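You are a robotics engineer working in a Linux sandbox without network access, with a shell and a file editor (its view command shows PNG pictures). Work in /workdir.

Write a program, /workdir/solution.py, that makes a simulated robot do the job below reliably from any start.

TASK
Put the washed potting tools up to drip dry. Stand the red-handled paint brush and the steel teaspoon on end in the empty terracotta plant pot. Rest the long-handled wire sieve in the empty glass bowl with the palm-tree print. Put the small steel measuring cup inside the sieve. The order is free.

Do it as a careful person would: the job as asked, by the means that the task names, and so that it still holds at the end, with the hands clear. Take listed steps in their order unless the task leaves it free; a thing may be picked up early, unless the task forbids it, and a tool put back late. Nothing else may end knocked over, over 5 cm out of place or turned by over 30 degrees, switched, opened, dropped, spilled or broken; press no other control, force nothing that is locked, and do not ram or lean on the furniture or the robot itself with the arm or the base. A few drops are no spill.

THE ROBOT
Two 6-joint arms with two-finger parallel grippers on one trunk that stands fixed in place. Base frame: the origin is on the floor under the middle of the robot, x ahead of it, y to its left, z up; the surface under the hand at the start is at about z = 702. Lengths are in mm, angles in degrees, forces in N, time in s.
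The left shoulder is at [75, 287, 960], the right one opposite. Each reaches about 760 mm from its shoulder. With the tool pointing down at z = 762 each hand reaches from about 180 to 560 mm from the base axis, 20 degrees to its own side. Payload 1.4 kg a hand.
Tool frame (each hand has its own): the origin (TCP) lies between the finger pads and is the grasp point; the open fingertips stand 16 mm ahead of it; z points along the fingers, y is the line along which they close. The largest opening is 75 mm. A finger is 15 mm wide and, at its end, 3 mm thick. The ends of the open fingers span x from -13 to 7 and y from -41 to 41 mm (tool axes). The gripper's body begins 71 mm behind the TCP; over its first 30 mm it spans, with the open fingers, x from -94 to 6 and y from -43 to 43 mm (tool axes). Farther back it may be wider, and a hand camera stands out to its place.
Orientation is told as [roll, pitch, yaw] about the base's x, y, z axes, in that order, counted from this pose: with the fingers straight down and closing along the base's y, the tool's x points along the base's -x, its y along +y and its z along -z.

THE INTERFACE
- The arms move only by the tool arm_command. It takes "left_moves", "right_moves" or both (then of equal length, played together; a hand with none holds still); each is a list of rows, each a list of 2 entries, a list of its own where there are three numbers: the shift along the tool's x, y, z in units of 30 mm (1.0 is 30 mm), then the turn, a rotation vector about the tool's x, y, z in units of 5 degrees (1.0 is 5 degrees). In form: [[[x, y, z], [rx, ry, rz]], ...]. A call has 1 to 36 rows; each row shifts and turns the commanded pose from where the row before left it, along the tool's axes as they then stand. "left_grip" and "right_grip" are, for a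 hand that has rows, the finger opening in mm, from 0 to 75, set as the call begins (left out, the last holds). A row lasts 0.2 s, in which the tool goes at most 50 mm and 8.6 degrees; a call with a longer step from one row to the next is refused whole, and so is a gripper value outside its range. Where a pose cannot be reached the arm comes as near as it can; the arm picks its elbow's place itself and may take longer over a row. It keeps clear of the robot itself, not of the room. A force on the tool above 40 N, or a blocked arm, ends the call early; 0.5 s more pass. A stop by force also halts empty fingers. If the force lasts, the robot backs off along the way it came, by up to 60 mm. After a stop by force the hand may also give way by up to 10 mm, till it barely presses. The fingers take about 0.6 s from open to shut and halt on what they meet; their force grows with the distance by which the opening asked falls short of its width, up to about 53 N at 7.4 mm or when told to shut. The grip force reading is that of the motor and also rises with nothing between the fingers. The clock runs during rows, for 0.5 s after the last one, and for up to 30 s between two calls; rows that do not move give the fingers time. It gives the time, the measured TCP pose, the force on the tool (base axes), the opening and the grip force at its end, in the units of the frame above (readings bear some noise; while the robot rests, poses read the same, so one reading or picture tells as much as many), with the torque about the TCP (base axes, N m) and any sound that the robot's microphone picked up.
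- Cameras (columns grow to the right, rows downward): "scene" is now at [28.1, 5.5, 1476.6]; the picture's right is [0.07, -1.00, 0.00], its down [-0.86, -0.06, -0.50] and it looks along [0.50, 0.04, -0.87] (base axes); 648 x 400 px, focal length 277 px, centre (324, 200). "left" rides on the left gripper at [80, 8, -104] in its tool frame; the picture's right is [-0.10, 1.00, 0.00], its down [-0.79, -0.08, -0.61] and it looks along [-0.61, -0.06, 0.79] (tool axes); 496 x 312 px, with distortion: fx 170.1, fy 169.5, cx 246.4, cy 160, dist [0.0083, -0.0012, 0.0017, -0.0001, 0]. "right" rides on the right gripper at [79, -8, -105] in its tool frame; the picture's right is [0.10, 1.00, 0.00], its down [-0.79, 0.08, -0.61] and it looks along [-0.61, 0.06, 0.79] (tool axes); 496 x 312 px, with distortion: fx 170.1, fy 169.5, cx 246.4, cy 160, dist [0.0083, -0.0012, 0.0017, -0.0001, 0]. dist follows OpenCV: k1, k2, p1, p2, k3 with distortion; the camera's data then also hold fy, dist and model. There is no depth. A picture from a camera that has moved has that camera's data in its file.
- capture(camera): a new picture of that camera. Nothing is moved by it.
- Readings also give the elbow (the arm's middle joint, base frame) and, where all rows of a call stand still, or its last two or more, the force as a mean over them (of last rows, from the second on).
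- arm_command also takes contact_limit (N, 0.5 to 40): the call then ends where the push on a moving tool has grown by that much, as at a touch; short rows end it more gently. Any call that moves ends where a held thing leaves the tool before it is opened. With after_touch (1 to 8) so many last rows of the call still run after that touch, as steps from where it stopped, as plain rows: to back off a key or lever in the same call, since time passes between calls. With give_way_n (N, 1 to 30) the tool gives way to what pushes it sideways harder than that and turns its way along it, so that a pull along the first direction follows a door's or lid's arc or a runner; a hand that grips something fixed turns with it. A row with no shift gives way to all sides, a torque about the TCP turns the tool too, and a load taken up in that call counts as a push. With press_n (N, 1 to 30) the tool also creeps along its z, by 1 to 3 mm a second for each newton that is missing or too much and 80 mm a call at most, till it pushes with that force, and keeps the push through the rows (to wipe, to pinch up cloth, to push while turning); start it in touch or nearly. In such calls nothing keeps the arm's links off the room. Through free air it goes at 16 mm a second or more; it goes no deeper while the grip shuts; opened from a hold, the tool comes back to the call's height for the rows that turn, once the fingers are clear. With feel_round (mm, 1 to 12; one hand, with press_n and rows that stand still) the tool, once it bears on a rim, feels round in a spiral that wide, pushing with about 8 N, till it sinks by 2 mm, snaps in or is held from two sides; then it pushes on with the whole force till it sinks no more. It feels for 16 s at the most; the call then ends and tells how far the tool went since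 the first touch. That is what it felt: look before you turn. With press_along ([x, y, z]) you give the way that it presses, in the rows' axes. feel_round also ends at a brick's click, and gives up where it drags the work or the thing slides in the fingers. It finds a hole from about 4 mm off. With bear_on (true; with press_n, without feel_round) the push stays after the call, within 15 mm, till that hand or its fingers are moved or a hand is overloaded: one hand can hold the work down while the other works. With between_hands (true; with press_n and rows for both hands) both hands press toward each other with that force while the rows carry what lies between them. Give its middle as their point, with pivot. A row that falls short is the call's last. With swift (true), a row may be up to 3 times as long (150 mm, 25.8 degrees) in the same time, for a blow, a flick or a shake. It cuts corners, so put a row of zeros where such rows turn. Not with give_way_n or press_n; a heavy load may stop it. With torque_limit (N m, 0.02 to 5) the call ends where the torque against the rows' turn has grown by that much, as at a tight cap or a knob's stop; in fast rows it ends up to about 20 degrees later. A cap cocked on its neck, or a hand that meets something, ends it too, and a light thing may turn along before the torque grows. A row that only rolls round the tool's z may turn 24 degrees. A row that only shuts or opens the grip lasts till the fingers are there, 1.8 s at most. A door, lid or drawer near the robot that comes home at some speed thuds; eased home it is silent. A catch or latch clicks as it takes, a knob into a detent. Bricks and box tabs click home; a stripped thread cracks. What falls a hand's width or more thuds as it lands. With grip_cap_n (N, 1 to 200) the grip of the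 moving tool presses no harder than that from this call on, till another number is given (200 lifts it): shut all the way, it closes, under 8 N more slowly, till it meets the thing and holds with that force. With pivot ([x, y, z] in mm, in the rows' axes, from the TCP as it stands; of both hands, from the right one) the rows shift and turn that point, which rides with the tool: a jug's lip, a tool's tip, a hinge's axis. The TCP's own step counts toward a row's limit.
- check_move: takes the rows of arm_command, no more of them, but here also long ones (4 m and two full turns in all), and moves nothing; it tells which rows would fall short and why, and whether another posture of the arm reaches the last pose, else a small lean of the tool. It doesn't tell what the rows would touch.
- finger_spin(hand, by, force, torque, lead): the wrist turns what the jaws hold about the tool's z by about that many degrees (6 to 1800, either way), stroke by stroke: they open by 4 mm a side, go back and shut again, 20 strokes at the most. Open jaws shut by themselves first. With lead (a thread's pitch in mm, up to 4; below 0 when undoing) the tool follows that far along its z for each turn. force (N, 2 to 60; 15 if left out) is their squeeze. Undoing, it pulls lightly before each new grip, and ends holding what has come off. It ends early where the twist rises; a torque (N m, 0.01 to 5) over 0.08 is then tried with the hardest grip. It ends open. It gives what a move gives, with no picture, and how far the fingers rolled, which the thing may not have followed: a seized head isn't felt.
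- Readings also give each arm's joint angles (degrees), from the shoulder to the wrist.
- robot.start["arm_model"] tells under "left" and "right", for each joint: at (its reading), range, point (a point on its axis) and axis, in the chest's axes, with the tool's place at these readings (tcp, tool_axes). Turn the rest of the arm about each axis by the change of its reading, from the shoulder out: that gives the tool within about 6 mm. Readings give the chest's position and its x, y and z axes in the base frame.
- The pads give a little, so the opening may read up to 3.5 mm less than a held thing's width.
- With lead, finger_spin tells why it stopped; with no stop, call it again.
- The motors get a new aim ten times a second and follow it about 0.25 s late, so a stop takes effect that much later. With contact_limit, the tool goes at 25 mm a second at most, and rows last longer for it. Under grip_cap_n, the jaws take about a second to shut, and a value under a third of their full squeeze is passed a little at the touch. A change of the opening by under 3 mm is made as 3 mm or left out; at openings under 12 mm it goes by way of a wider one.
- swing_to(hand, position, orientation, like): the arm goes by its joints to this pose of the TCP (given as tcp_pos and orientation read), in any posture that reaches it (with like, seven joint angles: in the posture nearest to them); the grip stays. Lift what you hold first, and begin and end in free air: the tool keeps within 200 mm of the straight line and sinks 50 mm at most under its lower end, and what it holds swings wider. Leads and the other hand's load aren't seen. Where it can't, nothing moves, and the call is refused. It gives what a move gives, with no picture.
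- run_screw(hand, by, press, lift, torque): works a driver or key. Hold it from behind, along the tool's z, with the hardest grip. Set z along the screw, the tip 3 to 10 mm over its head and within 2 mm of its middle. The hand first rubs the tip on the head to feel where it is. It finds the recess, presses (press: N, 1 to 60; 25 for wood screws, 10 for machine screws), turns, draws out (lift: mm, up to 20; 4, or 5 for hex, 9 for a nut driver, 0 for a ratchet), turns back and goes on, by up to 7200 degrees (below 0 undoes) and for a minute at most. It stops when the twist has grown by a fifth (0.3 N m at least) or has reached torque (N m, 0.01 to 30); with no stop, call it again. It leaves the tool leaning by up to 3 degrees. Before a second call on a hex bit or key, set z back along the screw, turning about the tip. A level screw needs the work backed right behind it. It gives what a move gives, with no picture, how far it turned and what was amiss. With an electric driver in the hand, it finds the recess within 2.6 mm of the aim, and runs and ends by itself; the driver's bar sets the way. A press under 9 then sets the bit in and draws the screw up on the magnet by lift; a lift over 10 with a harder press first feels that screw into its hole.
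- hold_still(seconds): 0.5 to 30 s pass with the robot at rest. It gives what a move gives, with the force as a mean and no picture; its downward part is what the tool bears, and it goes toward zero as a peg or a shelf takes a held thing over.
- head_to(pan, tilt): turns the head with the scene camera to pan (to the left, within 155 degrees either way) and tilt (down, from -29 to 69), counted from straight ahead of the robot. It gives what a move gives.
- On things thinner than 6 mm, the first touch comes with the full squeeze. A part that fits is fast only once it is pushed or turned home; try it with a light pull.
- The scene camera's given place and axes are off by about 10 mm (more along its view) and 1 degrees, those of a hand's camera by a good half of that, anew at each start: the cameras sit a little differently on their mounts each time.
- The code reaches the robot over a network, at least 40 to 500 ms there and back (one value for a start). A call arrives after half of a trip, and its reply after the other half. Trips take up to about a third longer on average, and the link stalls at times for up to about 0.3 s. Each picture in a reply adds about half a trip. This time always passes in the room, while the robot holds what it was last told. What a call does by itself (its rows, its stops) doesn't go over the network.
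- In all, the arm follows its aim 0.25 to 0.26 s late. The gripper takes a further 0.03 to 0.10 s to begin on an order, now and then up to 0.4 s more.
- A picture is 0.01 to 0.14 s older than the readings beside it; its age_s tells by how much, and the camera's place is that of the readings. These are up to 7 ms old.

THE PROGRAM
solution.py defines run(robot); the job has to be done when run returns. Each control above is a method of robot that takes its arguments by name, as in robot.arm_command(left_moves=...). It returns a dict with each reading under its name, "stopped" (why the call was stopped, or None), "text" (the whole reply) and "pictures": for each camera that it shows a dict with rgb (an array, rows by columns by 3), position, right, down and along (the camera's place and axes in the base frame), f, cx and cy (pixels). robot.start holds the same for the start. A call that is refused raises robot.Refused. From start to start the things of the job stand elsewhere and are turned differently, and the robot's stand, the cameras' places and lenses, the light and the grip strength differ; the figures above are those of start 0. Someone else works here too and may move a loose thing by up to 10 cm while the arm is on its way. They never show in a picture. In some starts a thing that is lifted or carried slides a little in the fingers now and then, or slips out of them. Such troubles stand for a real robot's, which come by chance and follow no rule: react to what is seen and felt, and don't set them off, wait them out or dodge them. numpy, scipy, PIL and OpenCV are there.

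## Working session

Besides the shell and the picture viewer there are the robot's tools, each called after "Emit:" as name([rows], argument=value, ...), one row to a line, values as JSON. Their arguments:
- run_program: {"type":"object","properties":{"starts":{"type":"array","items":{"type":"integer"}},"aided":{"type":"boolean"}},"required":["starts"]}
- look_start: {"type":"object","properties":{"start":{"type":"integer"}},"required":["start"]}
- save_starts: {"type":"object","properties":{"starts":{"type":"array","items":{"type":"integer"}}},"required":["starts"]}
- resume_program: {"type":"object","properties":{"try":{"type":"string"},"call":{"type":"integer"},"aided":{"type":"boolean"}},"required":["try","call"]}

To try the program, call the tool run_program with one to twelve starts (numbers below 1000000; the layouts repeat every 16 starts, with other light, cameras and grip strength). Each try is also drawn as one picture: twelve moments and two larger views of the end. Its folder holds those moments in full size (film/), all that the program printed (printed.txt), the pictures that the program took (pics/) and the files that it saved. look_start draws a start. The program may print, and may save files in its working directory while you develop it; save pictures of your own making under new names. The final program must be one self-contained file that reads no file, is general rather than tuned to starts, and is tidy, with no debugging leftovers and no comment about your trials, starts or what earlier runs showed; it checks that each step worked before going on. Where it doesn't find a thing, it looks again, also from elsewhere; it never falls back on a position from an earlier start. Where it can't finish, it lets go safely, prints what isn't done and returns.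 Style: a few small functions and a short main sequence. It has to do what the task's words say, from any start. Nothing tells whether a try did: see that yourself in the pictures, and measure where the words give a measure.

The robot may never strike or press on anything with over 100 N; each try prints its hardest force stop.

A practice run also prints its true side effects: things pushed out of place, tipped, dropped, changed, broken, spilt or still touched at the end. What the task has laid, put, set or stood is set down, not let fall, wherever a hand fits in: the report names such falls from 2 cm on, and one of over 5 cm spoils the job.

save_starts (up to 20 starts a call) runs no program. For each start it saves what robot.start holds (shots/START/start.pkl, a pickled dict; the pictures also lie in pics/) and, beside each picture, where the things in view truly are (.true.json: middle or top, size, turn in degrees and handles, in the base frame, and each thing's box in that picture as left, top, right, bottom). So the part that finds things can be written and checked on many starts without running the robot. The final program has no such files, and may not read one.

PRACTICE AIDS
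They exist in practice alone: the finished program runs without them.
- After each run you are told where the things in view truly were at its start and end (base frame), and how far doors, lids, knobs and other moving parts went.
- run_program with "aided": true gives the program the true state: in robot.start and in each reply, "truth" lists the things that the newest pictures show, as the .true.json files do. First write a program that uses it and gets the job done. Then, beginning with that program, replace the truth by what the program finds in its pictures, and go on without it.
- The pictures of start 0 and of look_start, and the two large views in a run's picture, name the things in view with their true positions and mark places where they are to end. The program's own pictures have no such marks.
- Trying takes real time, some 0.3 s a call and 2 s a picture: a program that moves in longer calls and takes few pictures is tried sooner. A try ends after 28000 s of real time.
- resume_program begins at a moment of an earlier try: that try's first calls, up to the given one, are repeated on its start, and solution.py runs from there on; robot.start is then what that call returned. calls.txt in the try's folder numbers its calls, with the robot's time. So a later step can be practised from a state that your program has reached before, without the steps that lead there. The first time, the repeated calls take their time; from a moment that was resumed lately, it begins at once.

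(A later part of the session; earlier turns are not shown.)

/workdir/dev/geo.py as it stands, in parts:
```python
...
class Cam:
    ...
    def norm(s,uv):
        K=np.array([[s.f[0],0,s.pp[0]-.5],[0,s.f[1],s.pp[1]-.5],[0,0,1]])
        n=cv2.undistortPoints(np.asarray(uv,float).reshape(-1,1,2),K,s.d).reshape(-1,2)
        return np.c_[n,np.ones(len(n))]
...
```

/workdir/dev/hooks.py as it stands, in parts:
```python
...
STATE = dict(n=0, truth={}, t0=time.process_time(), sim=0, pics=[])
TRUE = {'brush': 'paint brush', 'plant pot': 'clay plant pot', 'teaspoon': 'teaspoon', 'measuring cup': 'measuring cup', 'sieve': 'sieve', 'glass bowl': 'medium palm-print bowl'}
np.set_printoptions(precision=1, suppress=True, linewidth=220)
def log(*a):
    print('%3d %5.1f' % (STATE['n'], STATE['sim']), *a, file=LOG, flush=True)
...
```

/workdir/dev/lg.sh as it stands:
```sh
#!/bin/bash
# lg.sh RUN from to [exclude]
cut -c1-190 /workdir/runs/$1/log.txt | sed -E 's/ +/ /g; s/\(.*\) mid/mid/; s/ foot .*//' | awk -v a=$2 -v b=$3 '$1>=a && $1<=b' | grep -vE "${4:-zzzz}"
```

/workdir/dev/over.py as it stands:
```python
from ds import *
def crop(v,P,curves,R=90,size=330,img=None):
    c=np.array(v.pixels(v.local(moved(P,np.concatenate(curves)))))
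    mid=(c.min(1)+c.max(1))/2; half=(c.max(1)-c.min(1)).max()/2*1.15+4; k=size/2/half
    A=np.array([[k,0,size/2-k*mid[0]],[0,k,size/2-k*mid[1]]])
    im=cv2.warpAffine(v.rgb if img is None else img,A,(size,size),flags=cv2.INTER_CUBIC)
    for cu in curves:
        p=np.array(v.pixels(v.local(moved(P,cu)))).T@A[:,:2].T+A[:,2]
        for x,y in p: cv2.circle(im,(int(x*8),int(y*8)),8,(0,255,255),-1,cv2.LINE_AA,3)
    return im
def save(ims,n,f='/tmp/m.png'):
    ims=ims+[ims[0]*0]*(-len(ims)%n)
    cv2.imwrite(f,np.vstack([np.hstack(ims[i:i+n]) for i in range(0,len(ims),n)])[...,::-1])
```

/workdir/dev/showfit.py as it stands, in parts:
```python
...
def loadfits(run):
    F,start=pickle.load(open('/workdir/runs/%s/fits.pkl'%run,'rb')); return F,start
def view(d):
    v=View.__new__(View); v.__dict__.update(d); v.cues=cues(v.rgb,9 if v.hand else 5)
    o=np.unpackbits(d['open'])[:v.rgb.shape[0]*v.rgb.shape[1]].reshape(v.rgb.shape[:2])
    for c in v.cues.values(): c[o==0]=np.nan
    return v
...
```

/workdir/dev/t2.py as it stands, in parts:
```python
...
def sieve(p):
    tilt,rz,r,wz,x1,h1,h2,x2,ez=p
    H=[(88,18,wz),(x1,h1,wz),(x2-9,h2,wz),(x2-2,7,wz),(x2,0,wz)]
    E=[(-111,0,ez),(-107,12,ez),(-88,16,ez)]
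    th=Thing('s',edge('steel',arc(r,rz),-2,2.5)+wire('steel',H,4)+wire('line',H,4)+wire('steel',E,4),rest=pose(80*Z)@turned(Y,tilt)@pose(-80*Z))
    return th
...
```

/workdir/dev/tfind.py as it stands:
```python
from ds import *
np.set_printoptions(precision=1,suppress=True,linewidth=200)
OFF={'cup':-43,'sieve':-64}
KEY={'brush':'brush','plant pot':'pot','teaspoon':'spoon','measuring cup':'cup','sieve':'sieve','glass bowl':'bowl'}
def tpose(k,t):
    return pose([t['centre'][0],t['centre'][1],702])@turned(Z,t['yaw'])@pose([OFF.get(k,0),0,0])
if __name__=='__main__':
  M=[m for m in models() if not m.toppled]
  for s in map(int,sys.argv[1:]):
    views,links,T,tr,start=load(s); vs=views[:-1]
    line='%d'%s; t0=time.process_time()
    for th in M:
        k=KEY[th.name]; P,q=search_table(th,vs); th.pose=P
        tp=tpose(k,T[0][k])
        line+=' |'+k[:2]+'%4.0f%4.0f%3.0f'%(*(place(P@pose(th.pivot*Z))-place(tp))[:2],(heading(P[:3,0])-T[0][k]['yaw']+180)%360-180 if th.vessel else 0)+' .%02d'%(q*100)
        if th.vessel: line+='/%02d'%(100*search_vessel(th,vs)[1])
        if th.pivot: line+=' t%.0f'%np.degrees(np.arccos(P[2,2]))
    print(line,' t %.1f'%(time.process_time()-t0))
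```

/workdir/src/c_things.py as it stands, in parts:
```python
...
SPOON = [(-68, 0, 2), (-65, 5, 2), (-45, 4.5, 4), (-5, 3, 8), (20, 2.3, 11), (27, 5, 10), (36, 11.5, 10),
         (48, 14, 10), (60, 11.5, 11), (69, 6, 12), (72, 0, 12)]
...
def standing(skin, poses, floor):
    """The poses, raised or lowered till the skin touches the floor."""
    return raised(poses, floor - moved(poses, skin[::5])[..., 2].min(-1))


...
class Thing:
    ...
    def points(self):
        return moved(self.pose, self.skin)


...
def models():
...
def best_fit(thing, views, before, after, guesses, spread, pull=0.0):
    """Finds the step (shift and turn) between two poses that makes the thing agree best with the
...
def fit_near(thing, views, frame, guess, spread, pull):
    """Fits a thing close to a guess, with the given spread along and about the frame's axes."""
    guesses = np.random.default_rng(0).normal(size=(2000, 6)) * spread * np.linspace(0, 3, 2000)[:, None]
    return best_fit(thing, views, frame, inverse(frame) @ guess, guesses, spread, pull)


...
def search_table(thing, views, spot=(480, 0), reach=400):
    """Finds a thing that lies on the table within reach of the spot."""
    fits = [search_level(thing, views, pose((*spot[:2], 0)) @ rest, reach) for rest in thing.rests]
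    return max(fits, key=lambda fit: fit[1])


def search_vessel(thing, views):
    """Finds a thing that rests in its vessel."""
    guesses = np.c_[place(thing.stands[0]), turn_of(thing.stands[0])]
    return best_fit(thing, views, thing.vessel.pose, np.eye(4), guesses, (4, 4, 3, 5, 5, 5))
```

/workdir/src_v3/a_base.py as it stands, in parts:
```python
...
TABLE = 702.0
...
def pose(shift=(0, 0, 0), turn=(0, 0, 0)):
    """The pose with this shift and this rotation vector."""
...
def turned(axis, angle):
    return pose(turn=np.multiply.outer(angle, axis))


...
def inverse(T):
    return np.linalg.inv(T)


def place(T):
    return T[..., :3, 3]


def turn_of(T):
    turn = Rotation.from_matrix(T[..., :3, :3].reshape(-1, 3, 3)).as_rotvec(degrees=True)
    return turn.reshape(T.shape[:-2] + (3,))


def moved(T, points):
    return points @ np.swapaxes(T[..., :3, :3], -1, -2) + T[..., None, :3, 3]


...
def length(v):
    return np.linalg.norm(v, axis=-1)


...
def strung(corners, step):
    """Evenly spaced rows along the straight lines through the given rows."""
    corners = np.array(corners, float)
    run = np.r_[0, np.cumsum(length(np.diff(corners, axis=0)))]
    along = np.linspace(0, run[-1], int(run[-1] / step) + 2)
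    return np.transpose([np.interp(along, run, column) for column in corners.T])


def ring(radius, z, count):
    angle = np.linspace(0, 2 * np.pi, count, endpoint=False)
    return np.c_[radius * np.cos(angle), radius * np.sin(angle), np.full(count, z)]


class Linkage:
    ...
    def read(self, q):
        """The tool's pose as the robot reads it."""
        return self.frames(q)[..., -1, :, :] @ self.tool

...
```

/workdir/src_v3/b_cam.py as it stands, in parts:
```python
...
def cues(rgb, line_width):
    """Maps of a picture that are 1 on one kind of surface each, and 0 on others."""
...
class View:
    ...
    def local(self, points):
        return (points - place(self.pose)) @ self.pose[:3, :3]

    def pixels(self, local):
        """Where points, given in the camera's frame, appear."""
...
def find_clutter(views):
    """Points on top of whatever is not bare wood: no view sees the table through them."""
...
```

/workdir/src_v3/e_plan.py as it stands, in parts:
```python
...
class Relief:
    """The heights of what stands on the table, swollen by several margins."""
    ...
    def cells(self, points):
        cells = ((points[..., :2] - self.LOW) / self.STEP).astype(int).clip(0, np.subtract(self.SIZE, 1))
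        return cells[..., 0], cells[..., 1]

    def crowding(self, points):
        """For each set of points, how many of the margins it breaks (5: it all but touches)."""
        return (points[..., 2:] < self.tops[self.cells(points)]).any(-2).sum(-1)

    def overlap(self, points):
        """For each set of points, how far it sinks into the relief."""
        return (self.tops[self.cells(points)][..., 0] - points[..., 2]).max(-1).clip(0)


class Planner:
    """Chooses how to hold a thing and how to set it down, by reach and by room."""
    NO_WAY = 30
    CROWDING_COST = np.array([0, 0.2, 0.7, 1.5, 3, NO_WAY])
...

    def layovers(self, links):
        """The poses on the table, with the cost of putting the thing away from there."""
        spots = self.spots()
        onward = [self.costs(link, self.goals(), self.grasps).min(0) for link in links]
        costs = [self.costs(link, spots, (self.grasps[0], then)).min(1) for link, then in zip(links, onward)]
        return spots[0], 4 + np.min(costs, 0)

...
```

```bash
cd /workdir; dev/lg.sh 019_start56 33 172 'level|hold change|shift [a-z ]* [0-9]$| end |lag' | cut -c1-180
```

```text
 33 80.6 plan teaspoon right cost 31.9 grasp x-34 tilt 30 cant 0 cam -1 q [ 31. 70. 57. 34. 70. -45.] -> [-4. 69. 55. 50. 48. 88.] [ 592.4 -185.6 775.3]
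 33 80.6 plan teaspoon left cost 12.8 grasp x-16 tilt -30 cant 0 cam +1 q [ 25. 71. 53. 46. 58. -70.] -> [ 29. 73. 51. 37. 64. -47.] [529.5 13.3 702. ]
 34 116.1 grip 29 -> 29.0 0.1 F [0.8 0.9 0.1] 
 37 123.9 nudge teaspoon q0.46 mid [520.1 50.3 709. ] yaw 82 tilt 0 TRUE d[0.5 3.5 0. ] yaw 81.0 tilt 0
 41 129.4 lowered [ 0. -0.8 5.8] [ 0. -0.2 -0.4]
 42 131.0 grip 0 -> 6.1 57.1 F [-0.9 0.1 3. ] w6.1 in tool [18.2 -0.6 2.1]
 44 131.0 nudge teaspoon q0.62 mid [522.9 48.8 709. ] yaw 83 tilt 0 TRUE d[0.3 3. 0. ] yaw 81.0 tilt 1
 47 133.4 hand teaspoon q0.60 mid [517.6 50.6 745.9] yaw 82 tilt 4 TRUE d[-0. 2.9 -2.1] yaw 81.0 tilt 1
 47 133.4 nudge plant pot q0.26 mid [ 605.3 -222.9 763.9] yaw -3 tilt 0 TRUE d[2.7 4.3 4.9] yaw -129.0 tilt 0
 50 136.2 hand teaspoon q0.59 mid [524.6 20.1 741.8] yaw 99 tilt 2 TRUE d[-1. 2.3 -1.2] yaw 99.0 tilt 3
 50 136.2 nudge plant pot q0.26 mid [ 604.9 -223. 763.9] yaw -3 tilt 0 TRUE d[2.3 4.3 4.9] yaw -129.0 tilt 0
 50 136.2 aim False [34.2 0.9 0. ] r[0. 0. 0.] at [522.7 46.8 702. ] spare 31.5
 53 138.6 hand teaspoon q0.59 mid [519.1 48.8 742.4] yaw 100 tilt 1 TRUE d[-0.5 3.1 -2.6] yaw 100.0 tilt 3
 53 138.6 nudge plant pot q0.25 mid [ 604.8 -222.9 763.9] yaw -3 tilt 0 TRUE d[2.2 4.3 4.9] yaw -129.0 tilt 0
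 53 138.6 aim False [-0. 0. 0.] r[0. 0. 0.] at [522.7 46.8 702. ] spare 29.2
 58 144.4 lowered [ 0.9 -0.2 0.6] [ 0. 0.2 -0.1]
 60 146.1 grip 29 -> 29.0 0.1 F [-0.5 1.1 1.5] 
 71 176.0 table teaspoon q0.40 mid [523.9 47.3 709. ] yaw 101 tilt 0 TRUE d[-0.7 1.5 0. ] yaw 100.0 tilt 0
 71 176.0 plan teaspoon right cost 6.4 grasp x-27 tilt 20 cant -8 cam +1 q [ 26. 73. 57. 38. 75. 109.] -> [ 5. 47. 100. -23. 78. -3.] [ 637.8 -216. 777.9]
 72 179.5 grip 29 -> 29.3 0.1 F [-0.1 0.1 -0.2] 
 75 186.6 nudge teaspoon q0.50 mid [523.9 48.8 709. ] yaw 101 tilt 0 TRUE d[-0.6 3. 0. ] yaw 100.0 tilt 0
 79 192.8 lowered [0.6 0.5 8.4] [0.1 0.4 0.4]
 80 194.3 grip 0 -> 1.7 57.1 F [-5.2 -2.6 4.2] w1.7 in tool [20.2 -2.1 17.9]
 82 194.3 nudge teaspoon q0.26 mid [528.3 53.3 709. ] yaw 101 tilt 0 TRUE d[ 3.7 6.5 -6. ] yaw 108.0 tilt 83
 83 196.5 grip 29 -> 28.7 0.1 F [-0.8 -0.5 3.6] 
 86 206.5 !! missing teaspoon -0.03/1.00
 94 226.3 table teaspoon q0.36 mid [516. 43.9 709. ] yaw 124 tilt 0 TRUE d[-0.6 1.2 0. ] yaw 122.0 tilt 13
 94 226.3 plan teaspoon left cost inf grasp x-40 tilt 49 cant -8 cam -1 q [ 37. 90. 23. 87. 110. 117.] -> [ 51. 115. 23. -86. 119. -27.] [ 635.7 -224.6 774.1]
 94 226.3 plan teaspoon left cost 14.0 grasp x-17 tilt -20 cant -8 cam +1 q [ 31. 67. 61. 30. 86. -23.] -> [ 34. 74. 46. 40. 78. -43.] [529.7 4.4 702. ]
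 95 233.9 grip 29 -> 29.0 0.1 F [2. 2.1 0.8] 
 98 240.9 nudge teaspoon q0.34 mid [515. 44.5 709. ] yaw 124 tilt 0 TRUE d[-1.6 1.7 0. ] yaw 122.0 tilt 13
102 246.9 lowered [-0.2 -1.1 8.2] [0. 0.1 0.2]
103 248.5 grip 0 -> 6.1 57.3 F [-5.6 3.7 5.2] w6.1 in tool [20.1 -1. 4.4]
105 248.5 nudge teaspoon q0.47 mid [512.6 42.9 709. ] yaw 126 tilt 0 TRUE d[-2. 5.1 0. ] yaw 123.0 tilt 14
108 251.2 hand teaspoon q0.56 mid [510.3 42.4 771.7] yaw 124 tilt 5 TRUE d[0.7 0.6 0.7] yaw 123.0 tilt 13
108 251.2 nudge plant pot q0.25 mid [ 604.8 -222.9 763.9] yaw -3 tilt 0 TRUE d[2.2 4.3 4.9] yaw -129.0 tilt 0
111 254.8 hand teaspoon q0.60 mid [519.2 16.4 783.2] yaw 100 tilt 6 TRUE d[-0.4 0.6 -0.8] yaw 100.0 tilt 11
111 254.8 nudge plant pot q0.25 mid [ 604.8 -222.9 763.9] yaw -3 tilt 0 TRUE d[2.2 4.3 4.9] yaw -129.0 tilt 0
111 254.8 aim False [39.1 9.2 0. ] r[0. 0. 0.] at [513.8 41.2 702. ] spare 28.2
114 257.3 hand teaspoon q0.57 mid [508.6 46.3 727.7] yaw 102 tilt 7 TRUE d[ 1. 3.5 -2.3] yaw 100.0 tilt 8
114 257.3 nudge plant pot q0.25 mid [ 604.8 -222.8 763.9] yaw -3 tilt 0 TRUE d[2.3 4.4 4.9] yaw -129.0 tilt 0
114 257.3 aim False [0. 0. 0.] r[0. 0. 0.] at [513.8 41.2 702. ] spare 13.3
119 264.4 lowered [-0.9 -0.1 -1.2] [0.3 0.3 0.1]
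121 266.1 grip 29 -> 29.0 0.1 F [ 2.7 -1.1 0.5] 
132 296.1 table teaspoon q0.37 mid [511.6 42.8 709. ] yaw 101 tilt 0 TRUE d[-1. 2. 0.] yaw 100.0 tilt 0
132 296.1 table measuring cup q0.47 mid [429.9 10.7 728. ] yaw -90 tilt 0 TRUE d[ 0.3 -1.1 0. ] yaw -90.0 tilt 0
132 296.1 plan teaspoon right cost 4.6 grasp x-26 tilt 20 cant -0 cam +1 q [ 25. 79. 42. 54. 73. 106.] -> [ 19. 56. 75. 17. 143. 51.] [ 622. -242. 777.9]
133 299.3 grip 29 -> 28.7 0.0 F [ 1.4 -0.6 0.4] 
136 306.4 nudge teaspoon q0.49 mid [511.2 44.3 709. ] yaw 101 tilt 0 TRUE d[-1.4 3.5 0. ] yaw 100.0 tilt 0
140 312.5 lowered [ 3.4 0.6 11.1] [-0.4 0.8 0.2]
141 314.2 grip 0 -> 6.7 57.4 F [-3.2 -2.4 5.9] w6.7 in tool [17.3 1.8 22.9]
143 314.2 nudge teaspoon q0.51 mid [514.7 48.2 709. ] yaw 101 tilt 0 TRUE d[-1.9 4.5 0. ] yaw 100.0 tilt 0
146 316.7 hand teaspoon q0.54 mid [509.1 46.1 753.1] yaw 100 tilt 4 TRUE d[-0.5 5.3 1.1] yaw 100.0 tilt 2
146 316.7 nudge plant pot q0.00 mid [ 604.8 -222.8 763.9] yaw -3 tilt 0 TRUE d[2.3 4.4 4.9] yaw -129.0 tilt 0
150 326.4 hand teaspoon q0.43 mid [ 611.9 -228.5 941.6] yaw 134 tilt 63 TRUE d[ 2.3 -1.2 1.6] yaw 134.0 tilt 74
150 326.4 nudge plant pot q0.23 mid [ 604.8 -222.8 763.9] yaw -3 tilt 0 TRUE d[2.2 4.4 4.9] yaw -129.0 tilt 0
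150 326.4 aim True [ 1.6 0. -7.5] r[-0. -6. 0.] at [ 626.7 -247.2 774.8] spare 20.4
153 329.9 hand teaspoon q0.29 mid [ 622.1 -241.9 843.8] yaw 129 tilt 68 TRUE d[1.5 2.4 3.8] yaw 134.0 tilt 82
153 329.9 nudge plant pot q0.21 mid [ 603.6 -223.9 763.9] yaw -3 tilt 0 TRUE d[1. 3.4 4.9] yaw -129.0 tilt 0
153 329.9 aim True [-5.7 1.6 1.9] r[-0. 0. 0.] at [ 625.4 -248.2 780.8] spare 16.9
158 336.9 lowered [ 0.3 -0.6 1.3] [ 0.1 -0.4 0.1]
160 338.6 grip 29 -> 28.7 0.1 F [-1.5 -2.1 0.9] 
163 347.1 !! missing teaspoon 0.07/1.00
171 364.9 table plant pot q0.28 mid [ 606.2 -226.8 763.9] yaw 0 tilt 0 TRUE d[3.6 0.4 4.9] yaw -129.0 tilt 0
171 364.9 table teaspoon q0.17 mid [ 742.3 -382.6 709. ] yaw 177 tilt 0 TRUE d[ 114.7 -128.3 -68. ] yaw 139.0 tilt 76
171 364.9 vessel teaspoon q0.13 mid [ 589.4 -228.9 773.2] yaw -175 tilt 111 TRUE d[-38.2 25.3 -3.8] yaw 139.0 tilt 76
171 364.9 plan sieve left cost inf grasp x130 tilt 49 cant -8 cam -1 q [ 1. 45. 104. -12. 71. -8.] -> [22. 83. 23. 26. 87. 15.] [662.5 0.8 728.4]
171 364.9 plan sieve left cost 6.3 grasp x131 tilt 20 cant 0 cam -1 q [ 5. 62. 58. 46. 86. -6.] -> [-17. 36. 107. 35. 102. 83.] [434.1 271.3 702.3]
172 367.9 grip 49 -> 49.0 0.0 F [2.8 1.9 0.8] 
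```

```bash
cd /workdir; cat > dev/falses.py <<'EOF'
import re,glob,sys,numpy as np
LEAST={'teaspoon':.23,'sieve':.09,'measuring cup':.2,'brush':.22,'plant pot':.11,'glass bowl':.18}
rows={k:([],[],[],[]) for k in LEAST}
for f in sorted(glob.glob('/workdir/runs/01[2349]*/log.txt')+glob.glob('/workdir/runs/02*/log.txt')):
    for l in open(f):
        m=re.search(r'^ *(\d+) +\S+ (table|vessel) ([a-z ]+) q([-\d.]+) .*mid \[(.*?)\].*TRUE d\[(.*?)\] .*foot \[(.*?), (.*?)\]',l)
        if not m: continue
        d=np.array(m[6].split(),float); mid=np.array(m[5].split(),float); q=float(m[4]); k=m[3]; tz=mid[2]-d[2]
        ontable={'teaspoon':tz<725,'sieve':tz<762,'measuring cup':tz<745,'brush':tz<730}.get(k,True)
        tag='%s:%s'%(f.split('/')[-2].replace('start',''),m[1])
        if m[2]=='table':
            good=np.linalg.norm(d[:2])<30 and ontable
            if good or np.linalg.norm(d[:2])>=30: rows[k][0 if good else 1].append((q,tag,tuple(int(x) for x in mid[:2])))
        else: rows[k][3 if ontable else 2].append((q,tag))
for k,(t,f,vt,vf) in rows.items():
    print(k,LEAST[k]); print('  table true lowest',len(t),[r[:2] for r in sorted(t)[:4]]); print('  table false top',len(f),sorted(f)[::-1][:5])
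    if vt: print('  vessel true',len(vt),np.percentile([r[0] for r in vt],[0,5,25,50]).round(2),sorted(vt)[:3],'\n  vessel false',len(vf),sorted(vf)[::-1][:5])
EOF
python dev/falses.py
```

```text
teaspoon 0.23
  table true lowest 60 [(0.32, '014_37:32'), (0.34, '014_51:32'), (0.34, '019_51:32'), (0.34, '019_51:69')]
  table false top 105 [(0.24, '014_39:70', (649, -450)), (0.22, '013_40:231', (706, -388)), (0.21, '014_39:187', (665, -450)), (0.21, '014_39:179', (664, -450)), (0.2, '013_52:194', (616, -398))]
  vessel true 109 [0.07 0.11 0.13 0.17] [(0.07, '019_53:122'), (0.07, '019_53:93'), (0.11, '014_39:187')] 
  vessel false 0 []
sieve 0.09
  table true lowest 53 [(0.1, '013_28:84'), (0.14, '014_51:150'), (0.15, '014_37:32'), (0.16, '012_38:32')]
  table false top 23 [(0.17, '012_38:139', (551, -23)), (0.15, '014_43:153', (499, 47)), (0.15, '012_38:172', (544, -21)), (0.13, '019_51:214', (612, -52)), (0.13, '014_51:223', (610, -58))]
  vessel true 82 [0.11 0.14 0.22 0.26] [(0.11, '014_34:177'), (0.12, '012_33:130'), (0.13, '012_33:171')] 
  vessel false 0 []
measuring cup 0.2
  table true lowest 50 [(0.34, '014_45:32'), (0.39, '012_36:124'), (0.39, '014_37:32'), (0.4, '012_35:32')]
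  table false top 25 [(0.11, '014_46:133', (257, 25)), (0.11, '012_28:204', (451, 9)), (0.1, '014_43:153', (471, 41)), (0.1, '012_38:172', (534, -28)), (0.1, '012_30:192', (531, 31))]
  vessel true 44 [0.11 0.17 0.18 0.22] [(0.11, '012_35:282'), (0.14, '013_40:198'), (0.17, '012_35:237')] 
  vessel false 0 []
brush 0.22
  table true lowest 39 [(0.34, '014_45:32'), (0.37, '012_29:32'), (0.41, '014_34:32'), (0.42, '012_30:32')]
  table false top 51 [(0.13, '013_30:187', (570, -101)), (0.11, '012_30:309', (571, -95)), (0.1, '013_38:174', (615, -200)), (0.1, '013_28:206', (573, -259)), (0.1, '012_35:229', (650, -278))]
  vessel true 52 [0.14 0.25 0.32 0.34] [(0.14, '019_53:419'), (0.25, '012_31:167'), (0.25, '012_35:229')] 
  vessel false 0 []
plant pot 0.11
  table true lowest 146 [(0.21, '013_52:32'), (0.21, '014_37:32'), (0.22, '012_36:32'), (0.22, '013_52:152')]
  table false top 1 [(0.18, '019_50:32', (475, -155))]
glass bowl 0.18
  table true lowest 117 [(0.11, '013_41:135'), (0.11, '014_32:319'), (0.11, '014_34:177'), (0.11, '014_34:206')]
  table false top 4 [(0.15, '012_35:253', (662, -1)), (0.11, '019_50:172', (545, 8)), (0.11, '014_34:161', (559, 8)), (0.11, '014_32:236', (558, -23))]
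```

```bash
cd /workdir/dev; cat > showv.py <<'EOF'
from showfit import *
from over import save
M={t.name:t for t in models()}; ims=[]
name=sys.argv[1]
for a in sys.argv[2:]:
    run,n=a.split(':'); F,start=loadfits(run)
    f=[f for f in F if f[0]=='vessel' and name in f[1] and max(d['n'] for d in f[3])==int(n)][0]
    for d in f[3][:4]:
        v=view(d); P=f[2][0]; m=M[f[1]]; t=f[5][{'teaspoon':'clay plant pot','brush':'clay plant pot'}.get(f[1],'medium palm-print bowl')]
        c=np.array(v.pixels(v.local(np.array([t['centre']])+[0,0,40])))[:,0]; k=(3.2 if v.hand else 5)*(1 if 'pot' in t['name'] else .6)
        A=np.array([[k,0,160-k*c[0]],[0,k,160-k*c[1]]]); im=cv2.warpAffine(v.rgb,A,(320,320),flags=cv2.INTER_CUBIC)
        pts=np.concatenate([p.mean(1) for _,p in m.edges[:1]])
        for x,y in np.array(v.pixels(v.local(moved(P,pts)))).T@A[:,:2].T+A[:,2]: cv2.circle(im,(int(x*8),int(y*8)),6,(0,255,255),-1,cv2.LINE_AA,3)
        cv2.putText(im,'%s q%.2f'%(a,f[2][1]),(3,14),0,.5,(255,255,0),1,cv2.LINE_AA); ims.append(im)
save(ims,4)
EOF
python showv.py spoon 019_start53:93 019_start56:171 019_start49:69
```

```text
(no output)
```

View /tmp/m.png

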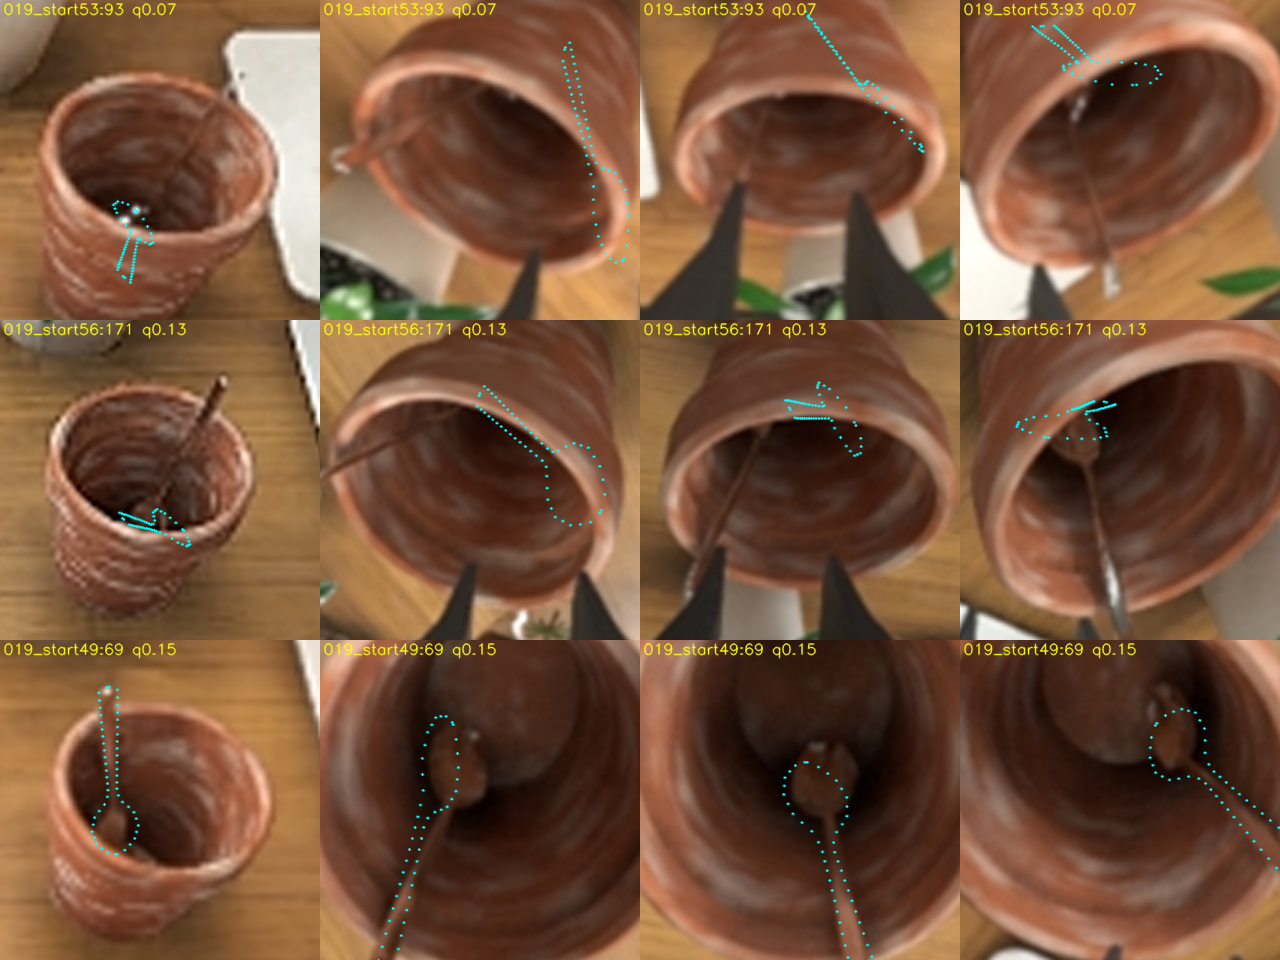

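```bash
cd /workdir; python - <<'EOF'
p='src/e_plan.py'; s=open(p).read()
s=s.replace('''        return (self.tops[self.cells(points)][..., 0] - points[..., 2]).max(-1).clip(0)
''','''        return (self.tops[self.cells(points)][..., 0] - points[..., 2]).max(-1).clip(0)

    def buries(self, points):
        """Whether most of the points lie inside the relief."""
        return np.mean(points[:, 2] < self.tops[self.cells(points)][:, 0]) > 0.6
''')
s=s.replace('''    def layovers(self, links):''','''    def asides(self):
        """The thing's poses a little to any side, dearer where something still hangs over it."""
        shifts = np.concatenate([ring(radius, 6, 24) for radius in range(0, 130, 10)])
        poses = pose(shifts) @ self.thing.pose
        return poses, length(shifts) / 20 + self.CROWDING_COST[self.solid.crowding(moved(poses, self.thing.skin[::3]))]

    def layovers(self, links):''')
open(p,'w').write(s)
EOF
cd dev; cat > /tmp/t.py <<'EOF'
import sys; sys.path.insert(0,'/workdir/dev')
from showfit import *
M=models(); BY={m.name:m for m in M}; pot,bowl,spoon,sieve,cup,brush=M
def frac(R,p): return np.mean(p[:,2]<R.tops[R.cells(p)][:,0])
R=Relief([moved(pose((500,0,702)),bowl.skin)])
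for d in 0,10,20,40,80,130: print('sieve at',d,[round(frac(R,moved(pose((500+d,0,0))@r,sieve.skin)),2) for r in sieve.rests])
R=Relief([moved(pose((500,0,728)),sieve.skin)])
for x,y,a in (650,0,0),(650,0,90),(630,0,0),(610,0,0),(700,0,180): print('cup under handle',round(frac(R,moved(pose((x,y,702))@turned(Z,a),cup.skin)),2))
for run in '014_start39','014_start34','013_start40':
    F,start=loadfits(run); first=[f for f in F if f[0]=='table'][:6]
    vs=[view(d) for d in first[0][3]]; cl=find_clutter(vs)
    known=cKDTree(np.concatenate([moved(f[2][0],BY[f[1]].skin)[:,:2] for f in first])); cl=cl[known.query(cl[:,:2])[0]>25]; R=Relief([cl])
    print(run,[(f[1][:3],round(float(f[2][1]),2),round(float(frac(R,moved(f[2][0],BY[f[1]].skin))),2)) for f in F if f[0]=='table' and f[2][1]>.7*BY[f[1]].least])
    for f in F:
        if f[0]=='table' and f[1]=='teaspoon' and len(f[3])==4:
            vs=[view(d) for d in f[3]]
            P,q,m=max([(*search_table(m,vs,place(f[2][0]),200),m) for m in cup.fallen],key=lambda r:r[1]); print('   fallen %.2f %.2f'%(q,frac(R,moved(P,m.skin))))
EOF
python /tmp/t.py
```

```text
sieve at 0 [np.float64(0.87), np.float64(0.81)]
sieve at 10 [np.float64(0.61), np.float64(0.57)]
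sieve at 20 [np.float64(0.44), np.float64(0.43)]
sieve at 40 [np.float64(0.3), np.float64(0.3)]
sieve at 80 [np.float64(0.17), np.float64(0.17)]
sieve at 130 [np.float64(0.08), np.float64(0.08)]
cup under handle 0.31
cup under handle 0.27
cup under handle 0.36
cup under handle 0.48
cup under handle 0.34
014_start39 [('pla', 0.28, 0.0), ('gla', 0.36, 0.0), ('tea', 0.45, 0.0), ('sie', 0.24, 0.0), ('mea', 0.49, 0.0), ('bru', 0.56, 0.0), ('pla', 0.28, 0.0), ('tea', 0.24, 0.76), ('gla', 0.22, 0.0), ('sie', 0.16, 0.0), ('gla', 0.18, 0.0), ('sie', 0.16, 0.0), ('pla', 0.31, 0.0), ('tea', 0.21, 0.8), ('pla', 0.32, 0.0), ('tea', 0.21, 0.82)]
   fallen 0.35 0.34
   fallen 0.34 0.38
   fallen 0.34 0.35
014_start34 [('pla', 0.23, 0.0), ('gla', 0.34, 0.0), ('tea', 0.43, 0.0), ('sie', 0.21, 0.0), ('mea', 0.48, 0.0), ('bru', 0.41, 0.0), ('sie', 0.21, 0.0), ('pla', 0.26, 0.0), ('gla', 0.18, 0.0), ('sie', 0.15, 0.0), ('pla', 0.26, 0.0), ('sie', 0.08, 0.0), ('pla', 0.26, 0.0), ('sie', 0.09, 0.0), ('pla', 0.28, 0.0)]
   fallen 0.18 0.00
   fallen 0.21 0.54
   fallen 0.15 0.00
   fallen 0.14 0.00
013_start40 [('pla', 0.24, 0.0), ('gla', 0.41, 0.0), ('tea', 0.42, 0.0), ('sie', 0.18, 0.0), ('mea', 0.45, 0.0), ('bru', 0.45, 0.0), ('tea', 0.38, 0.0), ('mea', 0.49, 0.0), ('pla', 0.26, 0.0), ('sie', 0.33, 0.0), ('gla', 0.19, 0.0), ('sie', 0.16, 0.0), ('gla', 0.19, 0.0), ('sie', 0.14, 0.0), ('pla', 0.28, 0.0), ('tea', 0.22, 0.83), ('pla', 0.29, 0.0), ('tea', 0.2, 0.82)]
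   fallen 0.29 0.00
   fallen 0.30 0.31
   fallen 0.32 0.31
   fallen 0.32 0.32
```

```bash
cd /workdir; grep -hE 'vessel sieve q0\.(0|1[0-8])' runs/01[2349]*/log.txt -H | sed -E 's/runs.//; s/.log.txt//; s/ +/ /g; s/ foot.*//' | cut -c1-190; cd dev; python showv.py sieve 019_start49:104 019_start55:104 012_start33:130
```

```text
012_start33:130 289.8 vessel sieve q0.12 (0.08/1.00 0.10/0.98 0.14/0.65 0.20/0.56) mid [504.8 -47.5 765.3] yaw -179 tilt 6 TRUE d[-11.9 -40.1 -10.7] yaw 141.0 tilt 4
012_start33:171 374.2 vessel sieve q0.13 (0.07/1.00 0.15/0.86 0.12/0.86 0.20/0.62) mid [625.9 -70.2 774.6] yaw -21 tilt 4 TRUE d[109.2 -62.8 -1.4] yaw 141.0 tilt 4
012_start36:160 361.9 vessel sieve q0.17 (0.20/1.00 0.13/0.55 0.13/0.62 0.20/0.96) mid [583. 63. 766.] yaw 90 tilt 8 TRUE d[ 6.1 0.1 -8. ] yaw 89.0 tilt 0
014_start34:161 425.6 vessel sieve q0.14 (0.14/1.00 0.01/0.27 0.25/0.65 0.10/0.95) mid [529. 108.6 766.1] yaw 93 tilt 8 TRUE d[ 7.7 -2.2 -7.9] yaw 90.0 tilt 1
014_start34:177 475.8 vessel sieve q0.11 (0.08/1.00 0.19/0.65 0.12/0.97 0.09/0.79) mid [577.2 84. 765.8] yaw 39 tilt 10 TRUE d[ 55.9 -26.8 -8.2] yaw 90.0 tilt 1
014_start37:141 309.0 vessel sieve q0.16 (0.22/1.00 0.03/0.96 0.17/0.84 0.20/0.95) mid [599.6 34.2 768.4] yaw 153 tilt 7 TRUE d[-2.2 0.7 -6.6] yaw 154.0 tilt 2
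019_start49:104 264.3 vessel sieve q0.13 (0.10/1.00 0.08/0.85 0.19/0.94 0.12/0.55) mid [528.4 -3.7 755.7] yaw 135 tilt 15 TRUE d[ 14.7 8.7 -20.3] yaw 144.0 tilt 2
019_start49:133 345.5 vessel sieve q0.17 (0.17/1.00 0.20/0.57 0.18/0.78 0.00/0.00) mid [510.4 -11.5 765.3] yaw 144 tilt 5 TRUE d[ -3.3 0.9 -10.7] yaw 144.0 tilt 2
019_start53:383 824.5 vessel sieve q0.17 (0.21/1.00 0.07/0.82 0.11/0.83 0.31/0.60) mid [610.6 25.8 757.3] yaw 161 tilt 18 TRUE d[ 3.6 3.9 -12.7] yaw 161.0 tilt 12
019_start55:104 240.0 vessel sieve q0.17 (0.19/1.00 0.10/0.90 0.18/0.93 0.26/0.59) mid [580.4 -13. 765.3] yaw 149 tilt 7 TRUE d[ 8.5 4.8 -10.7] yaw 148.0 tilt 1
```

View /tmp/m.png

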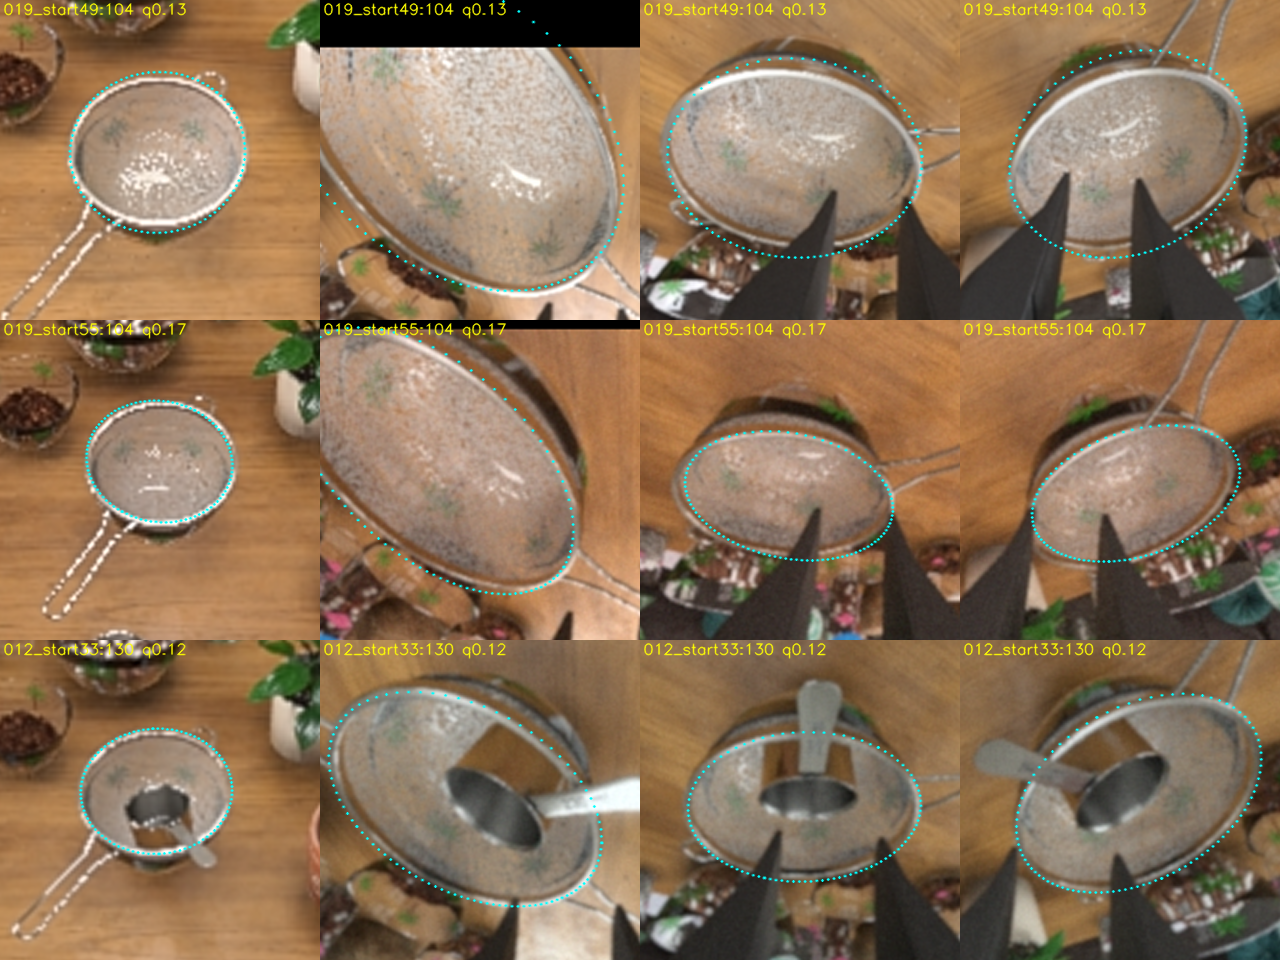

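```bash
cd /workdir/dev; cat > tves.py <<'EOF'
from showfit import *
M={t.name:t for t in models()}
TRUE = {'brush': 'paint brush', 'plant pot': 'clay plant pot', 'teaspoon': 'teaspoon', 'measuring cup': 'measuring cup', 'sieve': 'sieve', 'glass bowl': 'medium palm-print bowl'}
def new(thing,views,n=10000,jit=4,second=True):
    stands=np.resize(thing.stands[0],(n,4,4))@pose(thing.pivot*Z)
    guesses=np.c_[place(stands)+np.random.default_rng(0).normal(size=(n,3))*jit,turn_of(stands)]
    P,q=best_fit(thing,views,thing.vessel.pose,pose(-thing.pivot*Z),guesses,(4,4,3,5,5,5))
    if second: P,q=fit_near(thing,views,P@pose(thing.pivot*Z),P,(2,2,2,2,2,2),0)
    return P,q
def err(th,P,t):
    mid=moved(P,((th.skin.min(0)+th.skin.max(0))/2)[None])[0]; return length(mid-t['centre'])
if __name__=='__main__':
  name=sys.argv[1]
  for run in sys.argv[2:]:
    F,start=loadfits(run); out=[]
    for f in F:
        th=M[f[1]]
        if f[0]=='vessel' and name in f[1] and len(f[3])==4:
            vs=[view(d) for d in f[3]]; t=f[5][TRUE[f[1]]]; t0=time.time()
            r=[f[2],new(th,vs,second=False),new(th,vs)]
            out.append('%d '%max(d['n'] for d in f[3])+' '.join('.%02d/%-2.0f'%(q*100,err(th,P,t)) for P,q in r))
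        elif f[0]=='vessel' or f[2][1]>th.least and not (f[0]=='table' and f[1]=='sieve' and M['glass bowl'].pose is not None and length((place(f[2][0])-place(M['glass bowl'].pose))[:2])<50): pass
        else: continue
        if f[0]!='level': th.pose=f[2][0]
    print(run,' | '.join(out),flush=True)
EOF
(python tves.py sieve 019_start49 019_start55 019_start53 019_start57 019_start51 > /tmp/a1.txt & python tves.py sieve 012_start33 014_start34 014_start37 012_start36 > /tmp/a2.txt; wait); cat /tmp/a1.txt /tmp/a2.txt
```

```text
019_start49 104 .12/25 .24/8  .26/10 | 168 .26/14 .27/13 .28/12
019_start55 104 .17/19 .18/16 .19/15 | 139 .21/14 .21/15 .22/14
019_start53 194 .20/6  .26/13 .29/14 | 271 .26/21 .29/15 .31/13 | 383 .16/18 .17/21 .17/20
019_start57 109 .26/12 .27/10 .28/10 | 152 .20/8  .20/8  .20/6 
019_start51 176 .25/13 .22/14 .25/16 | 214 .26/15 .26/18 .26/19
012_start33 98 .18/9  .20/11 .21/12 | 130 .12/40 .19/13 .21/13 | 171 .12/121 .21/12 .22/13
014_start34 116 .23/16 .25/12 .27/11 | 161 .13/13 .19/13 .21/12 | 177 .11/65 .11/15 .19/21
014_start37 141 .15/17 .21/14 .21/14 | 177 .20/16 .20/15 .21/16
012_start36 100 .27/18 .27/12 .29/11 | 160 .17/14 .19/6  .22/9 
```

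```bash
cd /workdir/dev; cat > tves2.py <<'EOF'
from tves import *
import copy
sp=M['teaspoon']; pot=M['plant pot']
b=copy.copy(sp)
line=strung([(x,0,z) for x,y,z in SPOON[:5]],3); 
b.edges=[('line',np.concatenate([line[:,None]+np.array([[0,0,0],d]) for d in ((0,7,0),(0,-7,0),(0,0,7),(0,0,-7))]))]
def hide_wall(v):
    # rim and the near outer wall
    rim=np.stack(v.pixels(v.local(moved(pot.pose,ring(57,114,48)))),-1); w=np.ptp(rim[:,0])/114
    body=cv2.convexHull(np.stack(v.pixels(v.local(pot.points())),-1).round().astype(np.int32))
    inner=np.stack(v.pixels(v.local(moved(pot.pose,ring(48,114,48)))),-1).round().astype(np.int32)
    m=np.zeros(v.rgb.shape[:2],np.uint8); cv2.fillConvexPoly(m,body,1); cv2.polylines(m,[body],True,1,int(4*w)+1); cv2.fillConvexPoly(m,inner,0)
    for c in v.cues.values(): c[m>0]=np.nan
for run in sys.argv[1:]:
    F,start=loadfits(run); out=[]
    for f in F:
        th=M[f[1]]
        if f[0]=='vessel' and 'spoon' in f[1] and len(f[3])==4:
            vs=[view(d) for d in f[3]]; t=f[5][TRUE[f[1]]]
            r=[f[2],new(sp,vs),new(b,vs)]
            for v in vs: hide_wall(v)
            r+=[new(sp,vs),new(b,vs)]
            g=place(pot.pose)+[0,0,57]-f[5]['clay plant pot']['centre']; t=dict(centre=t['centre']+g)
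            print(run,'%d '%max(d['n'] for d in f[3])+' '.join('.%02d/%-2.0f'%(q*100,err(th,P,t)) for P,q in r),'brush in' if f[5]['paint brush']['centre'][2]>750 else '',flush=True)
        elif f[1]=='plant pot' and f[2][1]>.11: th.pose=f[2][0]
EOF
(python tves2.py 019_start49 019_start55 019_start53 019_start57 019_start51 > /tmp/a1.txt & python tves2.py 019_start56 019_start54 019_start58  > /tmp/a2.txt; wait); cat /tmp/a1.txt /tmp/a2.txt
```

```text
019_start49 69 .15/4  .18/5  .30/39 .23/5  .34/41 
019_start49 204 .10/36 .11/36 .31/42 .15/37 .40/36 brush in
019_start49 212 .12/39 .14/39 .28/43 .19/40 .41/40 brush in
019_start55 69 .23/3  .23/3  .28/46 .22/11 .38/49 
019_start55 175 .11/35 .13/36 .29/36 .13/35 .31/35 brush in
019_start55 183 .10/39 .12/39 .28/35 .10/47 .33/37 brush in
019_start53 93 .07/67 .17/51 .39/82 .10/2  .25/44 
019_start53 419 .16/52 .19/30 .37/61 .24/30 .33/37 brush in
019_start57 73 .17/33 .18/45 .36/41 .21/47 .44/41 
019_start57 117 .19/32 .18/35 .27/34 .21/44 .39/44 
019_start57 160 .16/46 .18/46 .35/51 .23/47 .45/42 
019_start57 196 .17/43 .15/45 .33/48 .20/47 .47/43 brush in
019_start51 105 .30/2  .30/4  .40/6  .27/11 .42/2  
019_start51 250 .13/43 .14/41 .36/43 .14/41 .38/45 brush in
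019_start56 171 .13/49 .17/45 .35/94 .15/6  .20/17 
019_start56 215 .12/3  .15/47 .36/60 .16/3  .20/7  
019_start56 258 .11/2  .18/63 .40/87 .16/7  .19/47 
019_start56 301 .11/48 .18/51 .33/44 .15/8  .17/34 
019_start56 337 .17/15 .18/9  .33/9  .26/13 .37/6  brush in
019_start54 132 .13/4  .14/17 .30/38 .13/34 .31/35 
019_start54 176 .12/3  .13/49 .29/58 .19/4  .38/42 
019_start54 210 .12/34 .14/44 .31/41 .21/2  .38/41 
019_start54 242 .14/2  .13/3  .30/37 .20/3  .38/37 
019_start54 288 .11/3  .15/2  .31/37 .22/3  .24/41 
019_start54 324 .13/54 .18/75 .39/71 .19/57 .30/49 brush in
019_start58 106 .19/5  .21/2  .38/73 .24/3  .31/28 
019_start58 248 .12/72 .13/43 .34/75 .13/53 .26/53 brush in
019_start58 256 .15/10 .13/11 .29/73 .13/26 .28/24 brush in
```

```bash
cd /workdir; python - <<'EOF'
p='src/c_things.py'; s=open(p).read()
old=s[s.index('def search_vessel('):]
new='''def search_vessel(thing, views):
    """Finds a thing that rests in its vessel, by preference about as it was last known to be."""
    stands, pivot, fits = thing.stands[0], pose(thing.pivot * Z), []
    change = length(moved(thing.vessel.pose @ stands, thing.skin[::20]) - thing.points()[::20]).max(-1)
    for count in 30, len(stands):
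        tried = np.resize(stands[np.argsort(change)[:count]], (10000, 4, 4)) @ pivot
        guesses = np.c_[np.random.default_rng(0).normal(place(tried), 4), turn_of(tried)]
        found, _ = best_fit(thing, views, thing.vessel.pose, inverse(pivot), guesses, (4, 4, 3, 5, 5, 5))
        fits.append(fit_near(thing, views, found @ pivot, found, (2,) * 6, 0))
    return fits[int(fits[1][1] > 1.5 * fits[0][1])]
'''
s=s.replace(old,new); open(p,'w').write(s)
EOF
cd dev; cat > tves3.py <<'EOF'
from tves import *
for run in sys.argv[1:]:
    F,start=loadfits(run); out=[]
    for f in F:
        th=M[f[1]]
        if f[0]=='hand' and th.vessel.pose is not None: th.pose=standing(th.skin,f[2][0],TABLE+{'sieve':26,'measuring cup':40}.get(f[1],8))
        if f[0]=='vessel' and len(f[3])==4:
            vs=[view(d) for d in f[3]]; t=f[5][TRUE[f[1]]]
            r=[f[2],search_vessel(th,vs)]
            g=(place(M['plant pot'].pose)-f[5]['clay plant pot']['centre'])*[1,1,0]; t=dict(centre=t['centre']+g)
            out.append('%d %s '%(max(d['n'] for d in f[3]),f[1][:2])+' '.join('.%02d/%.0f'%(q*100,err(th,P,t)) for P,q in r))
            if r[1][1]>.13: th.pose=r[1][0]
        elif f[1] in ('plant pot','glass bowl') and f[2][1]>th.least: th.pose=f[2][0]
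    print(run,' | '.join(out),flush=True)
EOF
(python tves3.py 019_start49 019_start55 019_start53 019_start57 019_start51 > /tmp/a1.txt & python tves3.py 019_start56 019_start54 019_start58 019_start60  > /tmp/a2.txt; wait); cat /tmp/a1.txt /tmp/a2.txt
```

```text
019_start49 69 te .15/4 .18/5 | 104 si .12/27 .26/10 | 168 si .26/14 .28/11 | 168 me .23/4 .25/3 | 204 te .10/36 .11/24 | 204 br .37/3 .37/3 | 212 te .12/39 .11/26 | 212 br .33/3 .33/3
019_start55 69 te .23/3 .23/3 | 104 si .17/17 .20/12 | 139 si .21/12 .22/8 | 139 me .17/4 .17/5 | 175 te .11/35 .10/36 | 175 br .27/7 .36/5 | 183 te .10/39 .13/37 | 183 br .34/3 .37/4
019_start53 93 te .07/67 .15/54 | 194 si .20/12 .29/16 | 271 si .26/16 .28/16 | 383 si .16/15 .17/17 | 383 me .17/6 .19/3 | 419 te .16/52 .22/38 | 419 br .14/14 .12/1
019_start57 73 te .17/33 .14/2 | 109 si .26/12 .28/10 | 117 te .19/32 .16/3 | 152 si .20/8 .20/7 | 152 me .17/7 .21/2 | 160 te .16/46 .14/3 | 196 te .17/43 .12/33 | 196 br .34/7 .38/4
019_start51 105 te .30/2 .29/6 | 176 si .25/11 .26/16 | 214 si .26/13 .27/18 | 214 me .19/14 .20/11 | 250 te .13/43 .10/9 | 250 br .39/2 .41/1
019_start56 171 te .13/49 .11/2 | 215 te .12/3 .12/4 | 250 si .28/10 .28/10 | 258 te .11/2 .12/2 | 293 si .20/10 .20/11 | 293 me .17/4 .17/6 | 301 te .11/48 .14/88 | 337 te .17/15 .19/71 | 337 br .32/3 .32/3
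019_start54 132 te .13/4 .12/5 | 168 si .24/13 .30/9 | 176 te .12/3 .13/4 | 210 te .12/34 .14/2 | 242 te .14/2 .14/3 | 280 si .27/9 .31/8 | 280 me .26/3 .28/2 | 288 te .11/3 .15/3 | 324 te .13/54 .17/54 | 324 br .39/5 .40/4
019_start58 106 te .19/5 .21/2 | 177 si .27/12 .28/14 | 212 si .24/14 .25/10 | 212 me .19/6 .21/1 | 248 te .12/72 .10/13 | 248 br .40/2 .41/2 | 256 te .15/10 .14/11 | 256 br .34/2 .34/3
019_start60 71 te .17/46 .17/9 | 107 si .28/10 .29/9 | 115 te .20/35 .19/11 | 150 si .29/7 .30/7 | 150 me .23/8 .23/6 | 158 te .18/6 .18/4 | 194 te .16/27 .12/10 | 194 br .34/6 .32/7
```

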